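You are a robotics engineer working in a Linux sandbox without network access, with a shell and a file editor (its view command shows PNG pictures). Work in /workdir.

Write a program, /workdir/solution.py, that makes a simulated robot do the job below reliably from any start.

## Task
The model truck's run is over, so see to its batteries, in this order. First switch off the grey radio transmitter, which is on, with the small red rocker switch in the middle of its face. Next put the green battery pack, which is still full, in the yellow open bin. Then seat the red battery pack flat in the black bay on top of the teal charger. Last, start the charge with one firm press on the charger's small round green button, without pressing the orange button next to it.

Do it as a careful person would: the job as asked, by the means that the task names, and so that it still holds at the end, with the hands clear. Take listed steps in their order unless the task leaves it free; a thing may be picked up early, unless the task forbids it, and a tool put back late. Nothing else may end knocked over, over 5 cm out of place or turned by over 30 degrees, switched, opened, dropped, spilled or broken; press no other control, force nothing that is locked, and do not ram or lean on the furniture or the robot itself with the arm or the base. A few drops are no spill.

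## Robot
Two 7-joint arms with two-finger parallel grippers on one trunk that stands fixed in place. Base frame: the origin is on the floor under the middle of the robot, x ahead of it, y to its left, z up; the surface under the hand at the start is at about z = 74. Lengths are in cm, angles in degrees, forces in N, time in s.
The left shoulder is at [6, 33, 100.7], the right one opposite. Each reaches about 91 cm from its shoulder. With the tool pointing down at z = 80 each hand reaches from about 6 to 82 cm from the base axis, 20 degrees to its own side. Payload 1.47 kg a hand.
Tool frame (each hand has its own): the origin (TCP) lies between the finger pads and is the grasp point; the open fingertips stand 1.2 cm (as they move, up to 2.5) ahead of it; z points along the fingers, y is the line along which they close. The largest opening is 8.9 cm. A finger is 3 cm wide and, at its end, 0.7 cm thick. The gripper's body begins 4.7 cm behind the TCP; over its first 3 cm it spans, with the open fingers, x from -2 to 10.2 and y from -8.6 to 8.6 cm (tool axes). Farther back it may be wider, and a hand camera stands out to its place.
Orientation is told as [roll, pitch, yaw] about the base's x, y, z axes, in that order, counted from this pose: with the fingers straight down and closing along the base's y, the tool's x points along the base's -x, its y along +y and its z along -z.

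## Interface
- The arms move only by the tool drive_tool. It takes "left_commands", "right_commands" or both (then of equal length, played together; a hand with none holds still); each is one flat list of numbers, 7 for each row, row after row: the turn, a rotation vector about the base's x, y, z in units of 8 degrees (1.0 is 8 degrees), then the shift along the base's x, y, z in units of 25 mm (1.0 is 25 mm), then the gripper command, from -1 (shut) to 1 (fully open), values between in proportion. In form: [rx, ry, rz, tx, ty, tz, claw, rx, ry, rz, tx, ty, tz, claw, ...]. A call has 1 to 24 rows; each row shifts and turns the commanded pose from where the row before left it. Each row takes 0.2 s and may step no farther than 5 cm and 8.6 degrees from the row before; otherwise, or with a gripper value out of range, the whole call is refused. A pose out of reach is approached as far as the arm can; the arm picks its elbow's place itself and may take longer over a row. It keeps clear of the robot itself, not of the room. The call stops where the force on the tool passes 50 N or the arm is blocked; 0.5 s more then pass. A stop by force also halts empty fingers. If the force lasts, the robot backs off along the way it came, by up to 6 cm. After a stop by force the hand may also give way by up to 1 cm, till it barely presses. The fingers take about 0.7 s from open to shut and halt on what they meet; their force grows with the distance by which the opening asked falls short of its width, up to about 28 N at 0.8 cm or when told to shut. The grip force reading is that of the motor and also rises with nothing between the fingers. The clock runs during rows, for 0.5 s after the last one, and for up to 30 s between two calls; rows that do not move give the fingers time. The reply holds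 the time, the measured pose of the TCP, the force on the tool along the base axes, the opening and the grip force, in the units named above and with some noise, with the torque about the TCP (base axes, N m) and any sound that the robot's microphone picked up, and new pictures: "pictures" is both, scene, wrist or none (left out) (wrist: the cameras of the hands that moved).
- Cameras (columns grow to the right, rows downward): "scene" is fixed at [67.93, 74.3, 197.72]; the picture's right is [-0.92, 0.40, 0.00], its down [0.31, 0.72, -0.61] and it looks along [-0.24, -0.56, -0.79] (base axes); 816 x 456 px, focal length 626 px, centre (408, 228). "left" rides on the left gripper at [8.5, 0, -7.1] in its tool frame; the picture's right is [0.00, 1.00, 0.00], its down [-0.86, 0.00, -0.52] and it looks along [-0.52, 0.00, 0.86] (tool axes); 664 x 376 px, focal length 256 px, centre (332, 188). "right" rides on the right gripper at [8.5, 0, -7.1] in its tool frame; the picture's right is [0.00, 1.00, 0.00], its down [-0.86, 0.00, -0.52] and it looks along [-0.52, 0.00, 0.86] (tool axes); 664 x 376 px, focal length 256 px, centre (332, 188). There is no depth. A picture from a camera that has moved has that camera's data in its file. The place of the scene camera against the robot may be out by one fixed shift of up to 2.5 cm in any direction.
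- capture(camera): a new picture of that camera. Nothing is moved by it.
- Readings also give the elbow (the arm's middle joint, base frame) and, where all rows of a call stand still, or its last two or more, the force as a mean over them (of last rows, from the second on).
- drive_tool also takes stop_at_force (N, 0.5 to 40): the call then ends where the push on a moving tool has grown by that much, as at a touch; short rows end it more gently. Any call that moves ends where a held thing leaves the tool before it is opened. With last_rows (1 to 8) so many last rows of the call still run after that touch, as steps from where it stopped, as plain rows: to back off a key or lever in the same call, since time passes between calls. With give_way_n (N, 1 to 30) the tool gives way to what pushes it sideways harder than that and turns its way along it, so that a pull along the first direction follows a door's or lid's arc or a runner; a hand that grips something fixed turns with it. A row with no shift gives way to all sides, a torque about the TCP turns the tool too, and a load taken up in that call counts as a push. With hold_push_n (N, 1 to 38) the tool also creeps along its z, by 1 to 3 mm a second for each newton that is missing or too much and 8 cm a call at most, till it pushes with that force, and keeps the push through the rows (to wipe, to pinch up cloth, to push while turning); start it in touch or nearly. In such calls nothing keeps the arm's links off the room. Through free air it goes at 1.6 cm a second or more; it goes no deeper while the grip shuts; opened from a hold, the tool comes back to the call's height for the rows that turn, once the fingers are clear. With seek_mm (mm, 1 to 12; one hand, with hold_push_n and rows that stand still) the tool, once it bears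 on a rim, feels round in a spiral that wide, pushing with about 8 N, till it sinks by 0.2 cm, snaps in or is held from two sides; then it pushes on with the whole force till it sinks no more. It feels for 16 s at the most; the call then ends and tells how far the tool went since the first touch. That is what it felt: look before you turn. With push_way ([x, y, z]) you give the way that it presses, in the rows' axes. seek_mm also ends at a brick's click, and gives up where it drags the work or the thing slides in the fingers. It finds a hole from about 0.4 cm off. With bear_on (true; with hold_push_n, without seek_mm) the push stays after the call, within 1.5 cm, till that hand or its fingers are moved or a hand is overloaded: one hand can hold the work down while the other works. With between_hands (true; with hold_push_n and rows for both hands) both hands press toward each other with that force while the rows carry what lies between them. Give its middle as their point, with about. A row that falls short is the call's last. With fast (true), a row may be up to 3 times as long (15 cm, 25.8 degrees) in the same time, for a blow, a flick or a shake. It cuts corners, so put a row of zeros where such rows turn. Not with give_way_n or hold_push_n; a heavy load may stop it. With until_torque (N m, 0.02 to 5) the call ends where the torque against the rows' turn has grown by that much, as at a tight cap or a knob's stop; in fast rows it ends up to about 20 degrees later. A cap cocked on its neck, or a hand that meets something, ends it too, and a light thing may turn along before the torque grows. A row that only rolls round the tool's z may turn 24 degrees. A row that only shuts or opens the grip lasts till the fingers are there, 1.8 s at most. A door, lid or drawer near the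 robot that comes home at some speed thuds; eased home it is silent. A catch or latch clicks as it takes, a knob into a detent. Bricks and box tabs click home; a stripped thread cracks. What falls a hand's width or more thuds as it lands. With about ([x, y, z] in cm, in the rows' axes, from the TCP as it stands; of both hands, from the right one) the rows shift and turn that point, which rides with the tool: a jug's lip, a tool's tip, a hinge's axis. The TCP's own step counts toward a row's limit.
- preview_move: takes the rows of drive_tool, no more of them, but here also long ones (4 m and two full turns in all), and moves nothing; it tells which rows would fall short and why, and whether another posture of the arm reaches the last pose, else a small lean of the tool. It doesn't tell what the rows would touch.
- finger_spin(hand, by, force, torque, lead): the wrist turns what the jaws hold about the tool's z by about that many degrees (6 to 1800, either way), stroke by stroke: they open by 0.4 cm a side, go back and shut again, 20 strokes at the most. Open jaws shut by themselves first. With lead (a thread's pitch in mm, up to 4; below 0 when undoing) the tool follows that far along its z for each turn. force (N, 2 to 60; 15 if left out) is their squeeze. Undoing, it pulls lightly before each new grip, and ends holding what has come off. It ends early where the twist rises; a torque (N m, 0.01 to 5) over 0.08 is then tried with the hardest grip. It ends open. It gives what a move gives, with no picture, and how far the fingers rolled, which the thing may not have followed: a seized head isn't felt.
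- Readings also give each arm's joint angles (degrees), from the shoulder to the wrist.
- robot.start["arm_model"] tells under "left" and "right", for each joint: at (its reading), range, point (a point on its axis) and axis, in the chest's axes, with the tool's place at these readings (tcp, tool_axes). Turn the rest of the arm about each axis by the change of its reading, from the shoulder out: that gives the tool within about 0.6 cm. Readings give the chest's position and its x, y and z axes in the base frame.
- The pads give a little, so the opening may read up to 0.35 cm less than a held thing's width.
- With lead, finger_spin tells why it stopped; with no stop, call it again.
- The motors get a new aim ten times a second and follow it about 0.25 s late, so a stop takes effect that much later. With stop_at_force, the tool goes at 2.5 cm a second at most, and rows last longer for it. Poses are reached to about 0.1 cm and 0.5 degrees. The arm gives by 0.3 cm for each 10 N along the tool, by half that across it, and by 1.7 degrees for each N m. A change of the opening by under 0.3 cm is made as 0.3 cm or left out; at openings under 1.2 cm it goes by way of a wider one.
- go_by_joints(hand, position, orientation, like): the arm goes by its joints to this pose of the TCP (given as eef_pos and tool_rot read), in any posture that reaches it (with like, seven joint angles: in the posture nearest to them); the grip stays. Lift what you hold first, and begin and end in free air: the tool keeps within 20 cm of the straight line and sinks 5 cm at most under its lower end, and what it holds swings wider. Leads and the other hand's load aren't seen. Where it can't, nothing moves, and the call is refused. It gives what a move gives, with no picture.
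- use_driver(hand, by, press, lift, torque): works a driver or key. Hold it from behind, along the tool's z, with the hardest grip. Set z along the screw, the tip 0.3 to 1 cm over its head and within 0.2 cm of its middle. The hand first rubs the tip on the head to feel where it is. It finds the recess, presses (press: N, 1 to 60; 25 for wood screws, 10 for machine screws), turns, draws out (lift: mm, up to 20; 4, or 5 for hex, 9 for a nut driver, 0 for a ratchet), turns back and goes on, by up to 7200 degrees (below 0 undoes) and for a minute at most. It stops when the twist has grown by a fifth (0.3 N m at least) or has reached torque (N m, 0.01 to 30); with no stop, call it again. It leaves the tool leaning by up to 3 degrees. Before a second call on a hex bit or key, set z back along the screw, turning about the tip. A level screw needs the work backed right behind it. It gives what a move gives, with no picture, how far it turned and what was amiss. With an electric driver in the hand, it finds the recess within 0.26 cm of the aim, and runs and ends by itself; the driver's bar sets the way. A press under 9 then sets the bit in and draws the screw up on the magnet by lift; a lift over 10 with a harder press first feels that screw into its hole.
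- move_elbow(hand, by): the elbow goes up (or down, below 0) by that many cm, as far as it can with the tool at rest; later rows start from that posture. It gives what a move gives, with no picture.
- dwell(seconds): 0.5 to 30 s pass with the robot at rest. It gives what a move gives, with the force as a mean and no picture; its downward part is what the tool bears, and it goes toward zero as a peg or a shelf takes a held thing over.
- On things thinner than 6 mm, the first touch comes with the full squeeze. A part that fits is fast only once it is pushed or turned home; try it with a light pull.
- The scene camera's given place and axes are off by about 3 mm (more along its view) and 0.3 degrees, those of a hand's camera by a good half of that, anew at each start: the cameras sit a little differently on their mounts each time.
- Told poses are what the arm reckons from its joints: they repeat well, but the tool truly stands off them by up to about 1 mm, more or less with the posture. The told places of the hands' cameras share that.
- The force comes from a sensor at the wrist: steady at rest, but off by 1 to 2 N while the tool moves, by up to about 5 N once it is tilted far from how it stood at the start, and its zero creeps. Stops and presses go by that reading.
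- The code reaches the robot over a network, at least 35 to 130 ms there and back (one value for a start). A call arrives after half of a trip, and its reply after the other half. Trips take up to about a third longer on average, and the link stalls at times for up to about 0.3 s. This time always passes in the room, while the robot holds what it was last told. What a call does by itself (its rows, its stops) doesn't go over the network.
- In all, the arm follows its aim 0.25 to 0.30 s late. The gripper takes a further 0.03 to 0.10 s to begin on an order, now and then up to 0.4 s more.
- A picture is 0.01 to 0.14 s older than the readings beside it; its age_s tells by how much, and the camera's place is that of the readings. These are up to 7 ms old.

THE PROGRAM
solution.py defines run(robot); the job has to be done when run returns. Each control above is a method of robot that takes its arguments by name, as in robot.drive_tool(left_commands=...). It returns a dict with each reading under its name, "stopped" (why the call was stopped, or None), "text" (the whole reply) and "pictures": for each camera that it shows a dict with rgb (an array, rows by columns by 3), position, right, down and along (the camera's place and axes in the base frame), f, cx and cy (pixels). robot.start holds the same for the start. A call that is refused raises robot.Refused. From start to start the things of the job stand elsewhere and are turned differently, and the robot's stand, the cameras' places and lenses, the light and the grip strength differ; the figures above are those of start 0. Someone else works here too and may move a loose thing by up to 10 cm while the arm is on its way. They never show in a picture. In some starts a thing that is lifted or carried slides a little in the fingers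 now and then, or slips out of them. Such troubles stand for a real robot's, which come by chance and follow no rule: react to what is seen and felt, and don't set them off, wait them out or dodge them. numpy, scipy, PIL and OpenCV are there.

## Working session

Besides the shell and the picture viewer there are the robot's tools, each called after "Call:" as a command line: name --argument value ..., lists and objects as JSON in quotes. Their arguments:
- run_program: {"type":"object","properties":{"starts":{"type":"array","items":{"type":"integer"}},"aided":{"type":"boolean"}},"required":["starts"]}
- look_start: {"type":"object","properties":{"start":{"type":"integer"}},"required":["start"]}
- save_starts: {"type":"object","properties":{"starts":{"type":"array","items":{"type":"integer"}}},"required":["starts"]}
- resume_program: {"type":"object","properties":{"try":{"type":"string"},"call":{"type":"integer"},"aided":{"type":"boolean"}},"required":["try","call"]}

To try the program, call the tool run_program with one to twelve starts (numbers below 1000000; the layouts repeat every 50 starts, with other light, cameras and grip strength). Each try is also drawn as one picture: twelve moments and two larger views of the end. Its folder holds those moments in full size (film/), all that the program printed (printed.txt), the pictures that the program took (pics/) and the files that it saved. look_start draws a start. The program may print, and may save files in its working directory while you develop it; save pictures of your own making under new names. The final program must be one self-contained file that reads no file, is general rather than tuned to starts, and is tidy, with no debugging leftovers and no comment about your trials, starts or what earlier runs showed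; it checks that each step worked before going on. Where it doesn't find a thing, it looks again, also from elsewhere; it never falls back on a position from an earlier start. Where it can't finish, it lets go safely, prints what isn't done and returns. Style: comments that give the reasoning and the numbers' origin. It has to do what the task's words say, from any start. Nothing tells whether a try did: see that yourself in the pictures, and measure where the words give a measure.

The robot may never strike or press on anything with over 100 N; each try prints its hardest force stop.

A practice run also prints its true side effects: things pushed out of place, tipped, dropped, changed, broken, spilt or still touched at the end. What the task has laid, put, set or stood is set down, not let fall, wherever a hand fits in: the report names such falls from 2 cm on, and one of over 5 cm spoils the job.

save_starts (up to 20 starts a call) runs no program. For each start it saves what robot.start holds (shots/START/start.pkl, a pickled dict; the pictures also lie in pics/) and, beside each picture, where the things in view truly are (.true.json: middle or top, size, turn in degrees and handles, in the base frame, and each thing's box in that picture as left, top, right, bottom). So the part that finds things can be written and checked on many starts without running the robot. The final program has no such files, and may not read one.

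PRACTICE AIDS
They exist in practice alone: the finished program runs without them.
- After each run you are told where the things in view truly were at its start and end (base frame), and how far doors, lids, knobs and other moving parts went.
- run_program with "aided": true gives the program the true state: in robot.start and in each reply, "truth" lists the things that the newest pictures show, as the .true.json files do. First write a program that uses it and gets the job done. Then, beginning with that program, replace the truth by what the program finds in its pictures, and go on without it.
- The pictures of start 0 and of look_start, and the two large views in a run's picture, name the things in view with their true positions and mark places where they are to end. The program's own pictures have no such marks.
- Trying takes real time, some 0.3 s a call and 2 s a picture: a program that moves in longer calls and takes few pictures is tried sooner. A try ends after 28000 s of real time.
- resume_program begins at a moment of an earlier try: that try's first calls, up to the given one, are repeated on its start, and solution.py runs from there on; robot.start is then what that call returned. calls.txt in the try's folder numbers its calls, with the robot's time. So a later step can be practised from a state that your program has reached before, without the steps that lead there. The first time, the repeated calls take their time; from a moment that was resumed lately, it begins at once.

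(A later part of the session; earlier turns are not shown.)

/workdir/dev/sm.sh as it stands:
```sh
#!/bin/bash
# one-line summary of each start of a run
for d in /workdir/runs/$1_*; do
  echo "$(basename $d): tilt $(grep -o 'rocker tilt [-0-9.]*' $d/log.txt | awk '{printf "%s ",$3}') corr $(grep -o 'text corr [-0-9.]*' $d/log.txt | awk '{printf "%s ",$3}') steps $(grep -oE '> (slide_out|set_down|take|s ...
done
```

Call:
run_program --starts '[54,55,56,58,60,62,63]'

```text
start 54: the program ran to its end; ended at 123 s after 97 calls; force stops 0; side effects: none; picture: runs/031_start54/film.png
truly, at the start (base frame, cm): transmitter power switch middle [43.5, -24.2, 78.0], turned to 12.0 degrees (shut -12.0, open 12.0); battery pack middle [28.6, -10.5, 75.2], turned 29.0 degrees; parts bin middle [31.2, 26.7, 80.2], turned -156.0 degrees; battery pack middle [28.5, -19.8, 75.2], turned 155.0 degrees; charger bay top [73.4, -23.0, 78.5], turned -90.0 degrees; charge button middle [67.2, -20.0, 78.5], slid to -0.0 (shut 0.0, open 0.3); throttle lever middle [44.8, -20.6, 79.6], slid to -0.0 (shut -2.2, open 2.2); spare hood middle [56.1, 10.1, 74.4], turned -77.0 degrees; lamp board jig middle [53.5, -6.0, 74.9], turned -90.0 degrees; steering wheel middle [44.8, -29.0, 78.9], turned to -0.0 degrees (shut -35.0, open 35.0); transmitter battery middle [46.9, -24.1, 78.6], turned -90.0 degrees; radio transmitter middle [46.2, -25.0, 78.8], turned -90.0 degrees; print support scrap middle [60.8, -3.2, 74.7], turned -60.0 degrees; spare tailgate middle [54.3, 26.4, 74.5], turned -101.0 degrees
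truly, at the end (base frame, cm): transmitter power switch middle [43.4, -24.2, 78.0], turned to -12.0 degrees (shut -12.0, open 12.0); battery pack middle [30.4, 28.8, 75.6], turned 86.0 degrees; parts bin middle [31.2, 26.7, 80.2], turned -156.0 degrees; battery pack middle [73.6, -23.2, 79.7], turned 90.0 degrees; charger bay top [73.4, -23.0, 78.5], turned -90.0 degrees; charge button middle [67.2, -20.0, 78.5], slid to -0.0 (shut 0.0, open 0.3); left tow shackle middle [32.2, -61.0, 82.7], turned to 0.0 degrees (shut 0.0, open 100.0); temperature dial middle [41.2, -55.2, 81.6], turned to 0.0 degrees (shut 0.0, open 240.0); right tow shackle middle [37.8, -61.0, 82.7], turned to 0.0 degrees (shut 0.0, open 100.0); soldering station switch middle [39.4, -50.4, 76.2], turned to -12.0 degrees (shut -12.0, open 12.0); soldering station middle [51.7, -54.9, 79.4], turned -90.0 degrees; tie rod middle [33.8, -67.3, 80.6], slid to 0.0 (shut -0.8, open 0.8); sandpaper sheet middle [33.3, -54.6, 74.1], its own corners [[35.6, -49.4, 74.0], [27.7, -53.6, 74.0], [31.0, -59.8, 74.0], [38.9, -55.6, 74.0]], 100% lying open; steering wheel middle [44.8, -29.0, 78.9], turned to -0.0 degrees (shut -35.0, open 35.0); iron cord middle [48.4, -42.5, 74.8]; left front truck wheel middle [25.4, -70.6, 79.3], turned to 0.0 degrees (shut 0.0, open 360.0)
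truly, parts that move: transmitter power switch turns from -12 (shut) to 12 (open) degrees: 12 at the start, -12 to 12 on the way, -12 at the end; charge button slides from 0 (shut) to 3 (open) mm: -0 at the start, -0 to 2.5 on the way, -0 at the end; throttle lever slides from -22 (shut) to 22 (open) mm: -0 at the start, -0 to -0 on the way, -0 at the end; steering wheel turns from -35 (shut) to 35 (open) degrees: -0 at the start, -0 to -0 on the way, -0 at the end; vice crank turns from 0 (shut) to 6750 (open) degrees: 0 at the start, 0 to 0 on the way, 0 at the end; vice jaw slides from 0 (shut) to 75 (open) mm: 0 at the start, 0 to 0 on the way, 0 at the end; storage charge button slides from 0 (shut) to 3 (open) mm: -0 at the start, -0 to -0 on the way, -0 at the end; soldering station switch turns from -12 (shut) to 12 (open) degrees: -12 at the start, -12 to -12 on the way, -12 at the end
All done.
calls 97 clock 122.6

start 55: the program ran to its end; ended at 131 s after 107 calls; force stops 0; side effects: none; picture: runs/031_start55/film.png
truly, at the start (base frame, cm): transmitter power switch middle [43.4, -19.2, 78.0], turned to 12.0 degrees (shut -12.0, open 12.0); battery pack middle [30.5, -26.3, 75.2], turned -4.0 degrees; parts bin middle [37.6, 24.0, 80.2], turned -6.0 degrees; battery pack middle [40.4, -2.6, 75.2], turned 45.0 degrees; charger bay top [73.4, -18.0, 78.5], turned -90.0 degrees; charge button middle [67.2, -15.0, 78.5], slid to -0.0 (shut 0.0, open 0.3); steering wheel middle [44.8, -24.0, 78.9], turned to -0.0 degrees (shut -35.0, open 35.0); throttle lever middle [44.8, -15.6, 79.6], slid to -0.0 (shut -2.2, open 2.2); transmitter battery middle [46.9, -19.1, 78.6], turned -90.0 degrees; lamp board jig middle [53.5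, -1.0, 74.9], turned -90.0 degrees; radio transmitter middle [46.2, -20.0, 78.8], turned -90.0 degrees; temperature dial middle [41.2, -50.2, 81.6], turned to 0.0 degrees (shut 0.0, open 240.0); soldering station middle [51.7, -50.0, 79.4], turned -90.0 degrees; soldering station switch middle [39.4, -45.4, 76.2], turned to -12.0 degrees (shut -12.0, open 12.0); soldering iron middle [60.2, -31.5, 78.8], turned -90.0 degrees; iron cord middle [48.4, -37.5, 74.8]
truly, at the end (base frame, cm): transmitter power switch middle [43.4, -19.2, 78.0], turned to -12.0 degrees (shut -12.0, open 12.0); battery pack middle [38.0, 26.0, 75.6], turned 55.0 degrees; parts bin middle [37.6, 24.0, 80.2], turned -6.0 degrees; battery pack middle [73.5, -18.1, 79.7], turned 89.0 degrees; charger bay top [73.4, -18.0, 78.5], turned -90.0 degrees; charge button middle [67.2, -15.0, 78.5], slid to -0.0 (shut 0.0, open 0.3); left tow shackle middle [32.2, -56.0, 82.7], turned to 0.0 degrees (shut 0.0, open 100.0); right tow shackle middle [37.8, -56.0, 82.7], turned to 0.0 degrees (shut 0.0, open 100.0); temperature dial middle [41.2, -50.2, 81.6], turned to 0.0 degrees (shut 0.0, open 240.0); tie rod middle [33.8, -62.3, 80.6], slid to 0.0 (shut -0.8, open 0.8); soldering station switch middle [39.4, -45.4, 76.2], turned to -12.0 degrees (shut -12.0, open 12.0); soldering station middle [51.7, -50.0, 79.4], turned -90.0 degrees; sandpaper sheet middle [33.3, -49.6, 74.1], its own corners [[35.6, -44.4, 74.0], [27.7, -48.6, 74.0], [31.0, -54.8, 74.0], [38.9, -50.6, 74.0]], 100% lying open; left front truck wheel middle [25.4, -65.6, 79.3], turned to 0.0 degrees (shut 0.0, open 360.0); right front truck wheel middle [44.6, -65.6, 79.3], turned to 0.0 degrees (shut 0.0, open 360.0); iron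 cord middle [48.4, -37.5, 74.8]
truly, parts that move: transmitter power switch turns from -12 (shut) to 12 (open) degrees: 12 at the start, -12 to 12 on the way, -12 at the end; charge button slides from 0 (shut) to 3 (open) mm: -0 at the start, -0 to 2.5 on the way, -0 at the end; steering wheel turns from -35 (shut) to 35 (open) degrees: -0 at the start, -0 to -0 on the way, -0 at the end; throttle lever slides from -22 (shut) to 22 (open) mm: -0 at the start, -0 to -0 on the way, 0 at the end; temperature dial turns from 0 (shut) to 240 (open) degrees: 0 at the start, 0 to 0 on the way, 0 at the end; soldering station switch turns from -12 (shut) to 12 (open) degrees: -12 at the start, -12 to -12 on the way, -12 at the end; right tow shackle turns from 0 (shut) to 100 (open) degrees: 0 at the start, 0 to 0 on the way, 0 at the end; storage charge button slides from 0 (shut) to 3 (open) mm: -0 at the start, -0 to -0 on the way, -0 at the end
All done.
calls 107 clock 131.0

start 56: the program ran to its end; ended at 148 s after 119 calls; force stops 0; side effects: none; picture: runs/031_start56/film.png
truly, at the start (base frame, cm): transmitter power switch middle [43.5, -19.2, 78.0], turned to 12.0 degrees (shut -12.0, open 12.0); battery pack middle [35.9, -20.3, 75.2], turned -93.0 degrees; parts bin middle [33.3, 36.1, 80.2], turned 25.0 degrees; battery pack middle [27.2, -4.9, 75.2], turned -152.0 degrees; charger bay top [73.4, -18.0, 78.5], turned -90.0 degrees; charge button middle [67.2, -15.0, 78.5], slid to -0.0 (shut 0.0, open 0.3); throttle lever middle [44.8, -15.6, 79.6], slid to -0.0 (shut -2.2, open 2.2); steering wheel middle [44.8, -24.0, 78.9], turned to -0.0 degrees (shut -35.0, open 35.0); transmitter battery middle [46.9, -19.1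, 78.6], turned -90.0 degrees; radio transmitter middle [46.2, -20.0, 78.8], turned -90.0 degrees; soldering iron middle [60.2, -31.5, 78.8], turned -90.0 degrees; iron cord middle [48.4, -37.5, 74.8]; iron stand middle [59.0, -31.5, 76.7], turned -90.0 degrees; lamp board jig middle [53.5, -1.0, 74.9], turned -90.0 degrees; storage charge button middle [67.2, -21.0, 78.5], slid to -0.0 (shut 0.0, open 0.3); soldering station middle [51.7, -49.9, 79.4], turned -90.0 degrees
truly, at the end (base frame, cm): transmitter power switch middle [43.4, -19.2, 78.0], turned to -12.0 degrees (shut -12.0, open 12.0); battery pack middle [32.6, 37.6, 75.6], turned -37.0 degrees; parts bin middle [33.3, 36.1, 80.2], turned 25.0 degrees; battery pack middle [73.4, -17.9, 79.7], turned -91.0 degrees; charger bay top [73.4, -18.0, 78.5], turned -90.0 degrees; charge button middle [67.2, -15.0, 78.5], slid to -0.0 (shut 0.0, open 0.3); left tow shackle middle [32.2, -56.0, 82.7], turned to 0.0 degrees (shut 0.0, open 100.0); right tow shackle middle [37.8, -56.0, 82.7], turned to 0.0 degrees (shut 0.0, open 100.0); temperature dial middle [41.2, -50.2, 81.6], turned to 0.0 degrees (shut 0.0, open 240.0); tie rod middle [33.8, -62.3, 80.6], slid to 0.0 (shut -0.8, open 0.8); soldering station switch middle [39.4, -45.4, 76.2], turned to -12.0 degrees (shut -12.0, open 12.0); soldering station middle [51.7, -49.9, 79.4], turned -90.0 degrees; sandpaper sheet middle [33.3, -49.6, 74.1], its own corners [[35.6, -44.4, 74.0], [27.7, -48.6, 74.0], [31.0, -54.8, 74.0], [38.9, -50.6, 74.0]], 100% lying open; left front truck wheel middle [25.4, -65.6, 79.3], turned to 0.0 degrees (shut 0.0, open 360.0); right front truck wheel middle [44.6, -65.6, 79.3], turned to 0.0 degrees (shut 0.0, open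 360.0); iron cord middle [48.4, -37.5, 74.8]
truly, parts that move: transmitter power switch turns from -12 (shut) to 12 (open) degrees: 12 at the start, -12 to 12 on the way, -12 at the end; charge button slides from 0 (shut) to 3 (open) mm: -0 at the start, -0 to 2.6 on the way, -0 at the end; throttle lever slides from -22 (shut) to 22 (open) mm: -0 at the start, -0 to -0 on the way, 0 at the end; steering wheel turns from -35 (shut) to 35 (open) degrees: -0 at the start, -0 to -0 on the way, -0 at the end; storage charge button slides from 0 (shut) to 3 (open) mm: -0 at the start, -0 to -0 on the way, -0 at the end; temperature dial turns from 0 (shut) to 240 (open) degrees: 0 at the start, 0 to 0 on the way, 0 at the end; soldering station switch turns from -12 (shut) to 12 (open) degrees: -12 at the start, -12 to -12 on the way, -12 at the end; vice crank turns from 0 (shut) to 6750 (open) degrees: 0 at the start, 0 to 0 on the way, 0 at the end
All done.
calls 119 clock 148.3

start 58: the program ran to its end; ended at 124 s after 96 calls; force stops 0; side effects: none; picture: runs/031_start58/film.png
truly, at the start (base frame, cm): transmitter power switch middle [43.4, -14.2, 78.0], turned to 12.0 degrees (shut -12.0, open 12.0); battery pack middle [25.2, 7.7, 75.2], turned 59.0 degrees; parts bin middle [30.7, 30.0, 80.2], turned -1.0 degrees; battery pack middle [33.5, -16.0, 75.2], turned 99.0 degrees; charger bay top [73.4, -13.0, 78.5], turned -90.0 degrees; charge button middle [67.2, -10.0, 78.5], slid to -0.0 (shut 0.0, open 0.3); throttle lever middle [44.8, -10.6, 79.6], slid to -0.0 (shut -2.2, open 2.2); steering wheel middle [44.8, -19.0, 78.9], turned to -0.0 degrees (shut -35.0, open 35.0); transmitter battery middle [46.9, -14.1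, 78.6], turned -90.0 degrees; radio transmitter middle [46.2, -15.0, 78.8], turned -90.0 degrees; soldering iron middle [60.2, -26.5, 78.8], turned -90.0 degrees; lamp board jig middle [53.5, 4.0, 74.9], turned -90.0 degrees; iron cord middle [48.4, -32.5, 74.8]; temperature dial middle [41.2, -45.2, 81.6], turned to 0.0 degrees (shut 0.0, open 240.0); spare hood middle [56.1, 20.0, 74.4], turned -77.0 degrees; soldering station middle [51.7, -45.0, 79.4], turned -90.0 degrees
truly, at the end (base frame, cm): transmitter power switch middle [43.4, -14.2, 78.0], turned to -12.0 degrees (shut -12.0, open 12.0); battery pack middle [30.8, 31.8, 75.6], turned 118.0 degrees; parts bin middle [30.7, 30.0, 80.2], turned -1.0 degrees; left tow shackle middle [32.2, -51.0, 82.7], turned to 0.0 degrees (shut 0.0, open 100.0); right tow shackle middle [37.8, -51.0, 82.7], turned to 0.0 degrees (shut 0.0, open 100.0); temperature dial middle [41.2, -45.2, 81.6], turned to 0.0 degrees (shut 0.0, open 240.0); left front truck wheel middle [25.4, -60.6, 79.3], turned to 0.0 degrees (shut 0.0, open 360.0); soldering station middle [51.7, -45.0, 79.4], turned -90.0 degrees; soldering station switch middle [39.4, -40.4, 76.2], turned to -12.0 degrees (shut -12.0, open 12.0); sandpaper sheet middle [33.3, -44.6, 74.1], its own corners [[35.6, -39.4, 74.0], [27.7, -43.6, 74.0], [31.0, -49.8, 74.0], [38.9, -45.6, 74.0]], 100% lying open; right front truck wheel middle [44.6, -60.6, 79.3], turned to 0.0 degrees (shut 0.0, open 360.0); model truck middle [35.0, -75.9, 83.4], turned -90.0 degrees; truck body shell middle [35.0, -78.3, 89.2], turned -90.0 degrees; small spanner middle [49.0, -54.5, 74.1], turned -148.0 degrees; iron cord middle [48.4, -32.5, 74.8]; roof hatch middle [54.3, 51.3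, 74.4], turned -73.0 degrees
truly, parts that move: transmitter power switch turns from -12 (shut) to 12 (open) degrees: 12 at the start, -12 to 12 on the way, -12 at the end; charge button slides from 0 (shut) to 3 (open) mm: -0 at the start, -0 to 2.7 on the way, -0 at the end; throttle lever slides from -22 (shut) to 22 (open) mm: -0 at the start, -0 to -0 on the way, 0 at the end; steering wheel turns from -35 (shut) to 35 (open) degrees: -0 at the start, -0 to -0 on the way, -0 at the end; temperature dial turns from 0 (shut) to 240 (open) degrees: 0 at the start, 0 to 0 on the way, 0 at the end; soldering station switch turns from -12 (shut) to 12 (open) degrees: -12 at the start, -12 to -12 on the way, -12 at the end; left tow shackle turns from 0 (shut) to 100 (open) degrees: 0 at the start, 0 to 0 on the way, 0 at the end; storage charge button slides from 0 (shut) to 3 (open) mm: -0 at the start, -0 to -0 on the way, -0 at the end
All done.
calls 96 clock 124.3

start 60: the program ran to its end; ended at 143 s after 111 calls; force stops 0; side effects: none; picture: runs/031_start60/film.png
truly, at the start (base frame, cm): transmitter power switch middle [43.4, -19.2, 78.0], turned to 12.0 degrees (shut -12.0, open 12.0); battery pack middle [25.8, -26.9, 75.2], turned 131.0 degrees; parts bin middle [36.7, 37.2, 80.2], turned -5.0 degrees; battery pack middle [40.7, 11.7, 75.2], turned 81.0 degrees; charger bay top [73.4, -18.0, 78.5], turned -90.0 degrees; charge button middle [67.2, -15.0, 78.5], slid to -0.0 (shut 0.0, open 0.3); throttle lever middle [44.8, -15.6, 79.6], slid to -0.0 (shut -2.2, open 2.2); steering wheel middle [44.8, -24.0, 78.9], turned to -0.0 degrees (shut -35.0, open 35.0); transmitter battery middle [46.9, -19.1, 78.6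], turned -90.0 degrees; radio transmitter middle [46.2, -20.0, 78.8], turned -90.0 degrees; temperature dial middle [41.2, -50.2, 81.6], turned to 0.0 degrees (shut 0.0, open 240.0); soldering iron middle [60.2, -31.5, 78.8], turned -90.0 degrees
truly, at the end (base frame, cm): transmitter power switch middle [43.4, -19.2, 78.0], turned to -12.0 degrees (shut -12.0, open 12.0); battery pack middle [36.5, 34.7, 75.6], turned -122.0 degrees; parts bin middle [36.7, 37.2, 80.2], turned -5.0 degrees; battery pack middle [73.5, -18.1, 79.7], turned 90.0 degrees; charger bay top [73.4, -18.0, 78.5], turned -90.0 degrees; charge button middle [67.2, -15.0, 78.5], slid to -0.0 (shut 0.0, open 0.3); left tow shackle middle [32.2, -56.0, 82.7], turned to 0.0 degrees (shut 0.0, open 100.0); right tow shackle middle [37.8, -56.0, 82.7], turned to 0.0 degrees (shut 0.0, open 100.0); temperature dial middle [41.2, -50.2, 81.6], turned to 0.0 degrees (shut 0.0, open 240.0); tie rod middle [33.8, -62.3, 80.6], slid to 0.0 (shut -0.8, open 0.8); soldering station switch middle [39.4, -45.4, 76.2], turned to -12.0 degrees (shut -12.0, open 12.0); soldering station middle [51.7, -50.0, 79.4], turned -90.0 degrees; sandpaper sheet middle [33.3, -49.6, 74.1], its own corners [[35.6, -44.4, 74.0], [27.7, -48.6, 74.0], [31.0, -54.8, 74.0], [38.9, -50.6, 74.0]], 100% lying open; left front truck wheel middle [25.4, -65.6, 79.3], turned to 0.0 degrees (shut 0.0, open 360.0); right front truck wheel middle [44.6, -65.6, 79.3], turned to 0.0 degrees (shut 0.0, open 360.0); iron cord middle [48.4, -37.5, 74.8]
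truly, parts that move: transmitter power switch turns from -12 (shut) to 12 (open) degrees: 12 at the start, -12 to 12 on the way, -12 at the end; charge button slides from 0 (shut) to 3 (open) mm: -0 at the start, -0 to 2.6 on the way, -0 at the end; throttle lever slides from -22 (shut) to 22 (open) mm: -0 at the start, -0 to -0 on the way, 0 at the end; steering wheel turns from -35 (shut) to 35 (open) degrees: -0 at the start, -0 to -0 on the way, 0 at the end; temperature dial turns from 0 (shut) to 240 (open) degrees: 0 at the start, 0 to 0 on the way, 0 at the end; vice crank turns from 0 (shut) to 6750 (open) degrees: 0 at the start, 0 to 0 on the way, 0 at the end; soldering station switch turns from -12 (shut) to 12 (open) degrees: -12 at the start, -12 to -12 on the way, -12 at the end; storage charge button slides from 0 (shut) to 3 (open) mm: -0 at the start, -0 to -0 on the way, -0 at the end
All done.
calls 111 clock 143.4

start 62: the program ran to its end; ended at 126 s after 95 calls; force stops 0; side effects: none; picture: runs/031_start62/film.png
truly, at the start (base frame, cm): transmitter power switch middle [43.4, -14.2, 78.0], turned to 12.0 degrees (shut -12.0, open 12.0); battery pack middle [25.2, -3.5, 75.2], turned -160.0 degrees; parts bin middle [31.3, 26.6, 80.2], turned -60.0 degrees; battery pack middle [41.3, 5.9, 75.2], turned 17.0 degrees; charger bay top [73.4, -13.0, 78.5], turned -90.0 degrees; charge button middle [67.2, -10.0, 78.5], slid to -0.0 (shut 0.0, open 0.3); steering wheel middle [44.8, -19.0, 78.9], turned to -0.0 degrees (shut -35.0, open 35.0); throttle lever middle [44.8, -10.6, 79.6], slid to -0.0 (shut -2.2, open 2.2); transmitter battery middle [46.9, -14.1, 78.6], turned -90.0 degrees; radio transmitter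 middle [46.2, -15.0, 78.8], turned -90.0 degrees; soldering iron middle [60.2, -26.5, 78.8], turned -90.0 degrees; iron cord middle [48.4, -32.5, 74.8]; soldering station middle [51.7, -45.0, 79.4], turned -90.0 degrees; iron stand middle [59.0, -26.5, 76.7], turned -90.0 degrees; temperature dial middle [41.2, -45.2, 81.6], turned to 0.0 degrees (shut 0.0, open 240.0); storage charge button middle [67.2, -16.0, 78.5], slid to -0.0 (shut 0.0, open 0.3)
truly, at the end (base frame, cm): transmitter power switch middle [43.4, -14.2, 78.0], turned to -12.0 degrees (shut -12.0, open 12.0); battery pack middle [32.9, 27.7, 75.6], turned -121.0 degrees; parts bin middle [31.3, 26.6, 80.2], turned -60.0 degrees; battery pack middle [73.5, -13.0, 79.7], turned 90.0 degrees; charger bay top [73.4, -13.0, 78.5], turned -90.0 degrees; charge button middle [67.2, -10.0, 78.5], slid to -0.0 (shut 0.0, open 0.3); left tow shackle middle [32.2, -51.0, 82.7], turned to 0.0 degrees (shut 0.0, open 100.0); right tow shackle middle [37.8, -51.0, 82.7], turned to 0.0 degrees (shut 0.0, open 100.0); temperature dial middle [41.2, -45.2, 81.6], turned to 0.0 degrees (shut 0.0, open 240.0); left front truck wheel middle [25.4, -60.6, 79.3], turned to 0.0 degrees (shut 0.0, open 360.0); soldering station middle [51.7, -45.0, 79.4], turned -90.0 degrees; soldering station switch middle [39.4, -40.4, 76.2], turned to -12.0 degrees (shut -12.0, open 12.0); sandpaper sheet middle [33.3, -44.6, 74.1], its own corners [[35.6, -39.4, 74.0], [27.7, -43.6, 74.0], [31.0, -49.8, 74.0], [38.9, -45.6, 74.0]], 100% lying open; right front truck wheel middle [44.6, -60.6, 79.3], turned to 0.0 degrees (shut 0.0, open 360.0); model truck middle [35.0, -75.9, 83.4], turned -90.0 degrees; truck body shell middle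 [35.0, -78.3, 89.2], turned -90.0 degrees
truly, parts that move: transmitter power switch turns from -12 (shut) to 12 (open) degrees: 12 at the start, -12 to 12 on the way, -12 at the end; charge button slides from 0 (shut) to 3 (open) mm: -0 at the start, -0 to 2.5 on the way, -0 at the end; steering wheel turns from -35 (shut) to 35 (open) degrees: -0 at the start, -0 to -0 on the way, 0 at the end; throttle lever slides from -22 (shut) to 22 (open) mm: -0 at the start, -0 to -0 on the way, 0 at the end; temperature dial turns from 0 (shut) to 240 (open) degrees: 0 at the start, 0 to 0 on the way, 0 at the end; storage charge button slides from 0 (shut) to 3 (open) mm: -0 at the start, -0 to -0 on the way, -0 at the end; soldering station switch turns from -12 (shut) to 12 (open) degrees: -12 at the start, -12 to -12 on the way, -12 at the end; left tow shackle turns from 0 (shut) to 100 (open) degrees: 0 at the start, 0 to 0 on the way, 0 at the end
All done.
calls 95 clock 126.2

start 63: the program ran to its end; ended at 132 s after 97 calls; force stops 0; side effects: none; picture: runs/031_start63/film.png
truly, at the start (base frame, cm): transmitter power switch middle [43.4, -14.2, 78.0], turned to 12.0 degrees (shut -12.0, open 12.0); battery pack middle [28.6, -25.8, 75.2], turned -77.0 degrees; parts bin middle [32.6, 39.3, 80.2], turned 89.0 degrees; battery pack middle [32.5, 21.2, 75.2], turned 12.0 degrees; charger bay top [73.4, -13.0, 78.5], turned -90.0 degrees; charge button middle [67.2, -10.0, 78.5], slid to -0.0 (shut 0.0, open 0.3); throttle lever middle [44.8, -10.6, 79.6], slid to -0.0 (shut -2.2, open 2.2); steering wheel middle [44.8, -19.0, 78.9], turned to -0.0 degrees (shut -35.0, open 35.0); transmitter battery middle [46.9,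 -14.1, 78.6], turned -90.0 degrees; radio transmitter middle [46.2, -15.0, 78.8], turned -90.0 degrees; spare hood middle [56.1, 20.0, 74.4], turned -77.0 degrees; lamp board jig middle [53.5, 4.0, 74.9], turned -90.0 degrees; soldering iron middle [60.2, -26.5, 78.8], turned -90.0 degrees
truly, at the end (base frame, cm): transmitter power switch middle [43.4, -14.2, 78.0], turned to -12.0 degrees (shut -12.0, open 12.0); battery pack middle [31.0, 39.5, 75.6], turned 28.0 degrees; parts bin middle [32.6, 39.3, 80.2], turned 89.0 degrees; battery pack middle [73.5, -13.1, 79.7], turned -90.0 degrees; charger bay top [73.4, -13.0, 78.5], turned -90.0 degrees; charge button middle [67.2, -10.0, 78.5], slid to -0.0 (shut 0.0, open 0.3); left tow shackle middle [32.2, -51.0, 82.7], turned to 0.0 degrees (shut 0.0, open 100.0); right tow shackle middle [37.8, -51.0, 82.7], turned to 0.0 degrees (shut 0.0, open 100.0); temperature dial middle [41.2, -45.2, 81.6], turned to 0.0 degrees (shut 0.0, open 240.0); left front truck wheel middle [25.4, -60.6, 79.3], turned to 0.0 degrees (shut 0.0, open 360.0); soldering station middle [51.7, -45.0, 79.4], turned -90.0 degrees; soldering station switch middle [39.4, -40.4, 76.2], turned to -12.0 degrees (shut -12.0, open 12.0); sandpaper sheet middle [33.3, -44.6, 74.1], its own corners [[35.6, -39.4, 74.0], [27.7, -43.6, 74.0], [31.0, -49.8, 74.0], [38.9, -45.6, 74.0]], 100% lying open; right front truck wheel middle [44.6, -60.6, 79.3], turned to 0.0 degrees (shut 0.0, open 360.0); model truck middle [35.0, -75.9, 83.4], turned -90.0 degrees; truck body shell middle [35.0, -78.3, 89.2], turned -90.0 degrees
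truly, parts that move: transmitter power switch turns from -12 (shut) to 12 (open) degrees: 12 at the start, -12 to 12 on the way, -12 at the end; charge button slides from 0 (shut) to 3 (open) mm: -0 at the start, -0 to 2.5 on the way, -0 at the end; throttle lever slides from -22 (shut) to 22 (open) mm: -0 at the start, -0 to -0 on the way, 0 at the end; steering wheel turns from -35 (shut) to 35 (open) degrees: -0 at the start, -0 to -0 on the way, -0 at the end; temperature dial turns from 0 (shut) to 240 (open) degrees: 0 at the start, 0 to 0 on the way, 0 at the end; soldering station switch turns from -12 (shut) to 12 (open) degrees: -12 at the start, -12 to -12 on the way, -12 at the end; left tow shackle turns from 0 (shut) to 100 (open) degrees: 0 at the start, 0 to 0 on the way, 0 at the end; storage charge button slides from 0 (shut) to 3 (open) mm: -0 at the start, -0 to -0 on the way, -0 at the end
All done.
calls 97 clock 131.8
```

```bash
cd /workdir; dev/sm.sh 031
```

```text
031_start54: tilt 0.114 -0.156  corr 1.00 0.24 0.99 0.21  steps sur swi tak tak sta  
031_start55: tilt 0.143 -0.114  corr 1.00 0.11 0.99 0.17  steps sur swi tak tak tak sta  
031_start56: tilt 0.181 -0.152  corr 1.00 0.09 0.99 0.19  steps sur swi sli tak tak tak sta  
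031_start58: tilt 0.159 -0.113  corr 1.00 0.18 0.99 0.22  steps sur swi tak tak sta  
031_start60: tilt 0.173 -0.121  corr 1.00 0.29 0.98 0.24  steps sur swi tak tak tak sta  
031_start62: tilt 0.122 -0.141  corr 1.00 0.17 0.99 0.27  steps sur swi tak tak sta  
031_start63: tilt 0.148 -0.122  corr 1.00 0.15 0.99 0.22  steps sur swi tak tak sta  
```

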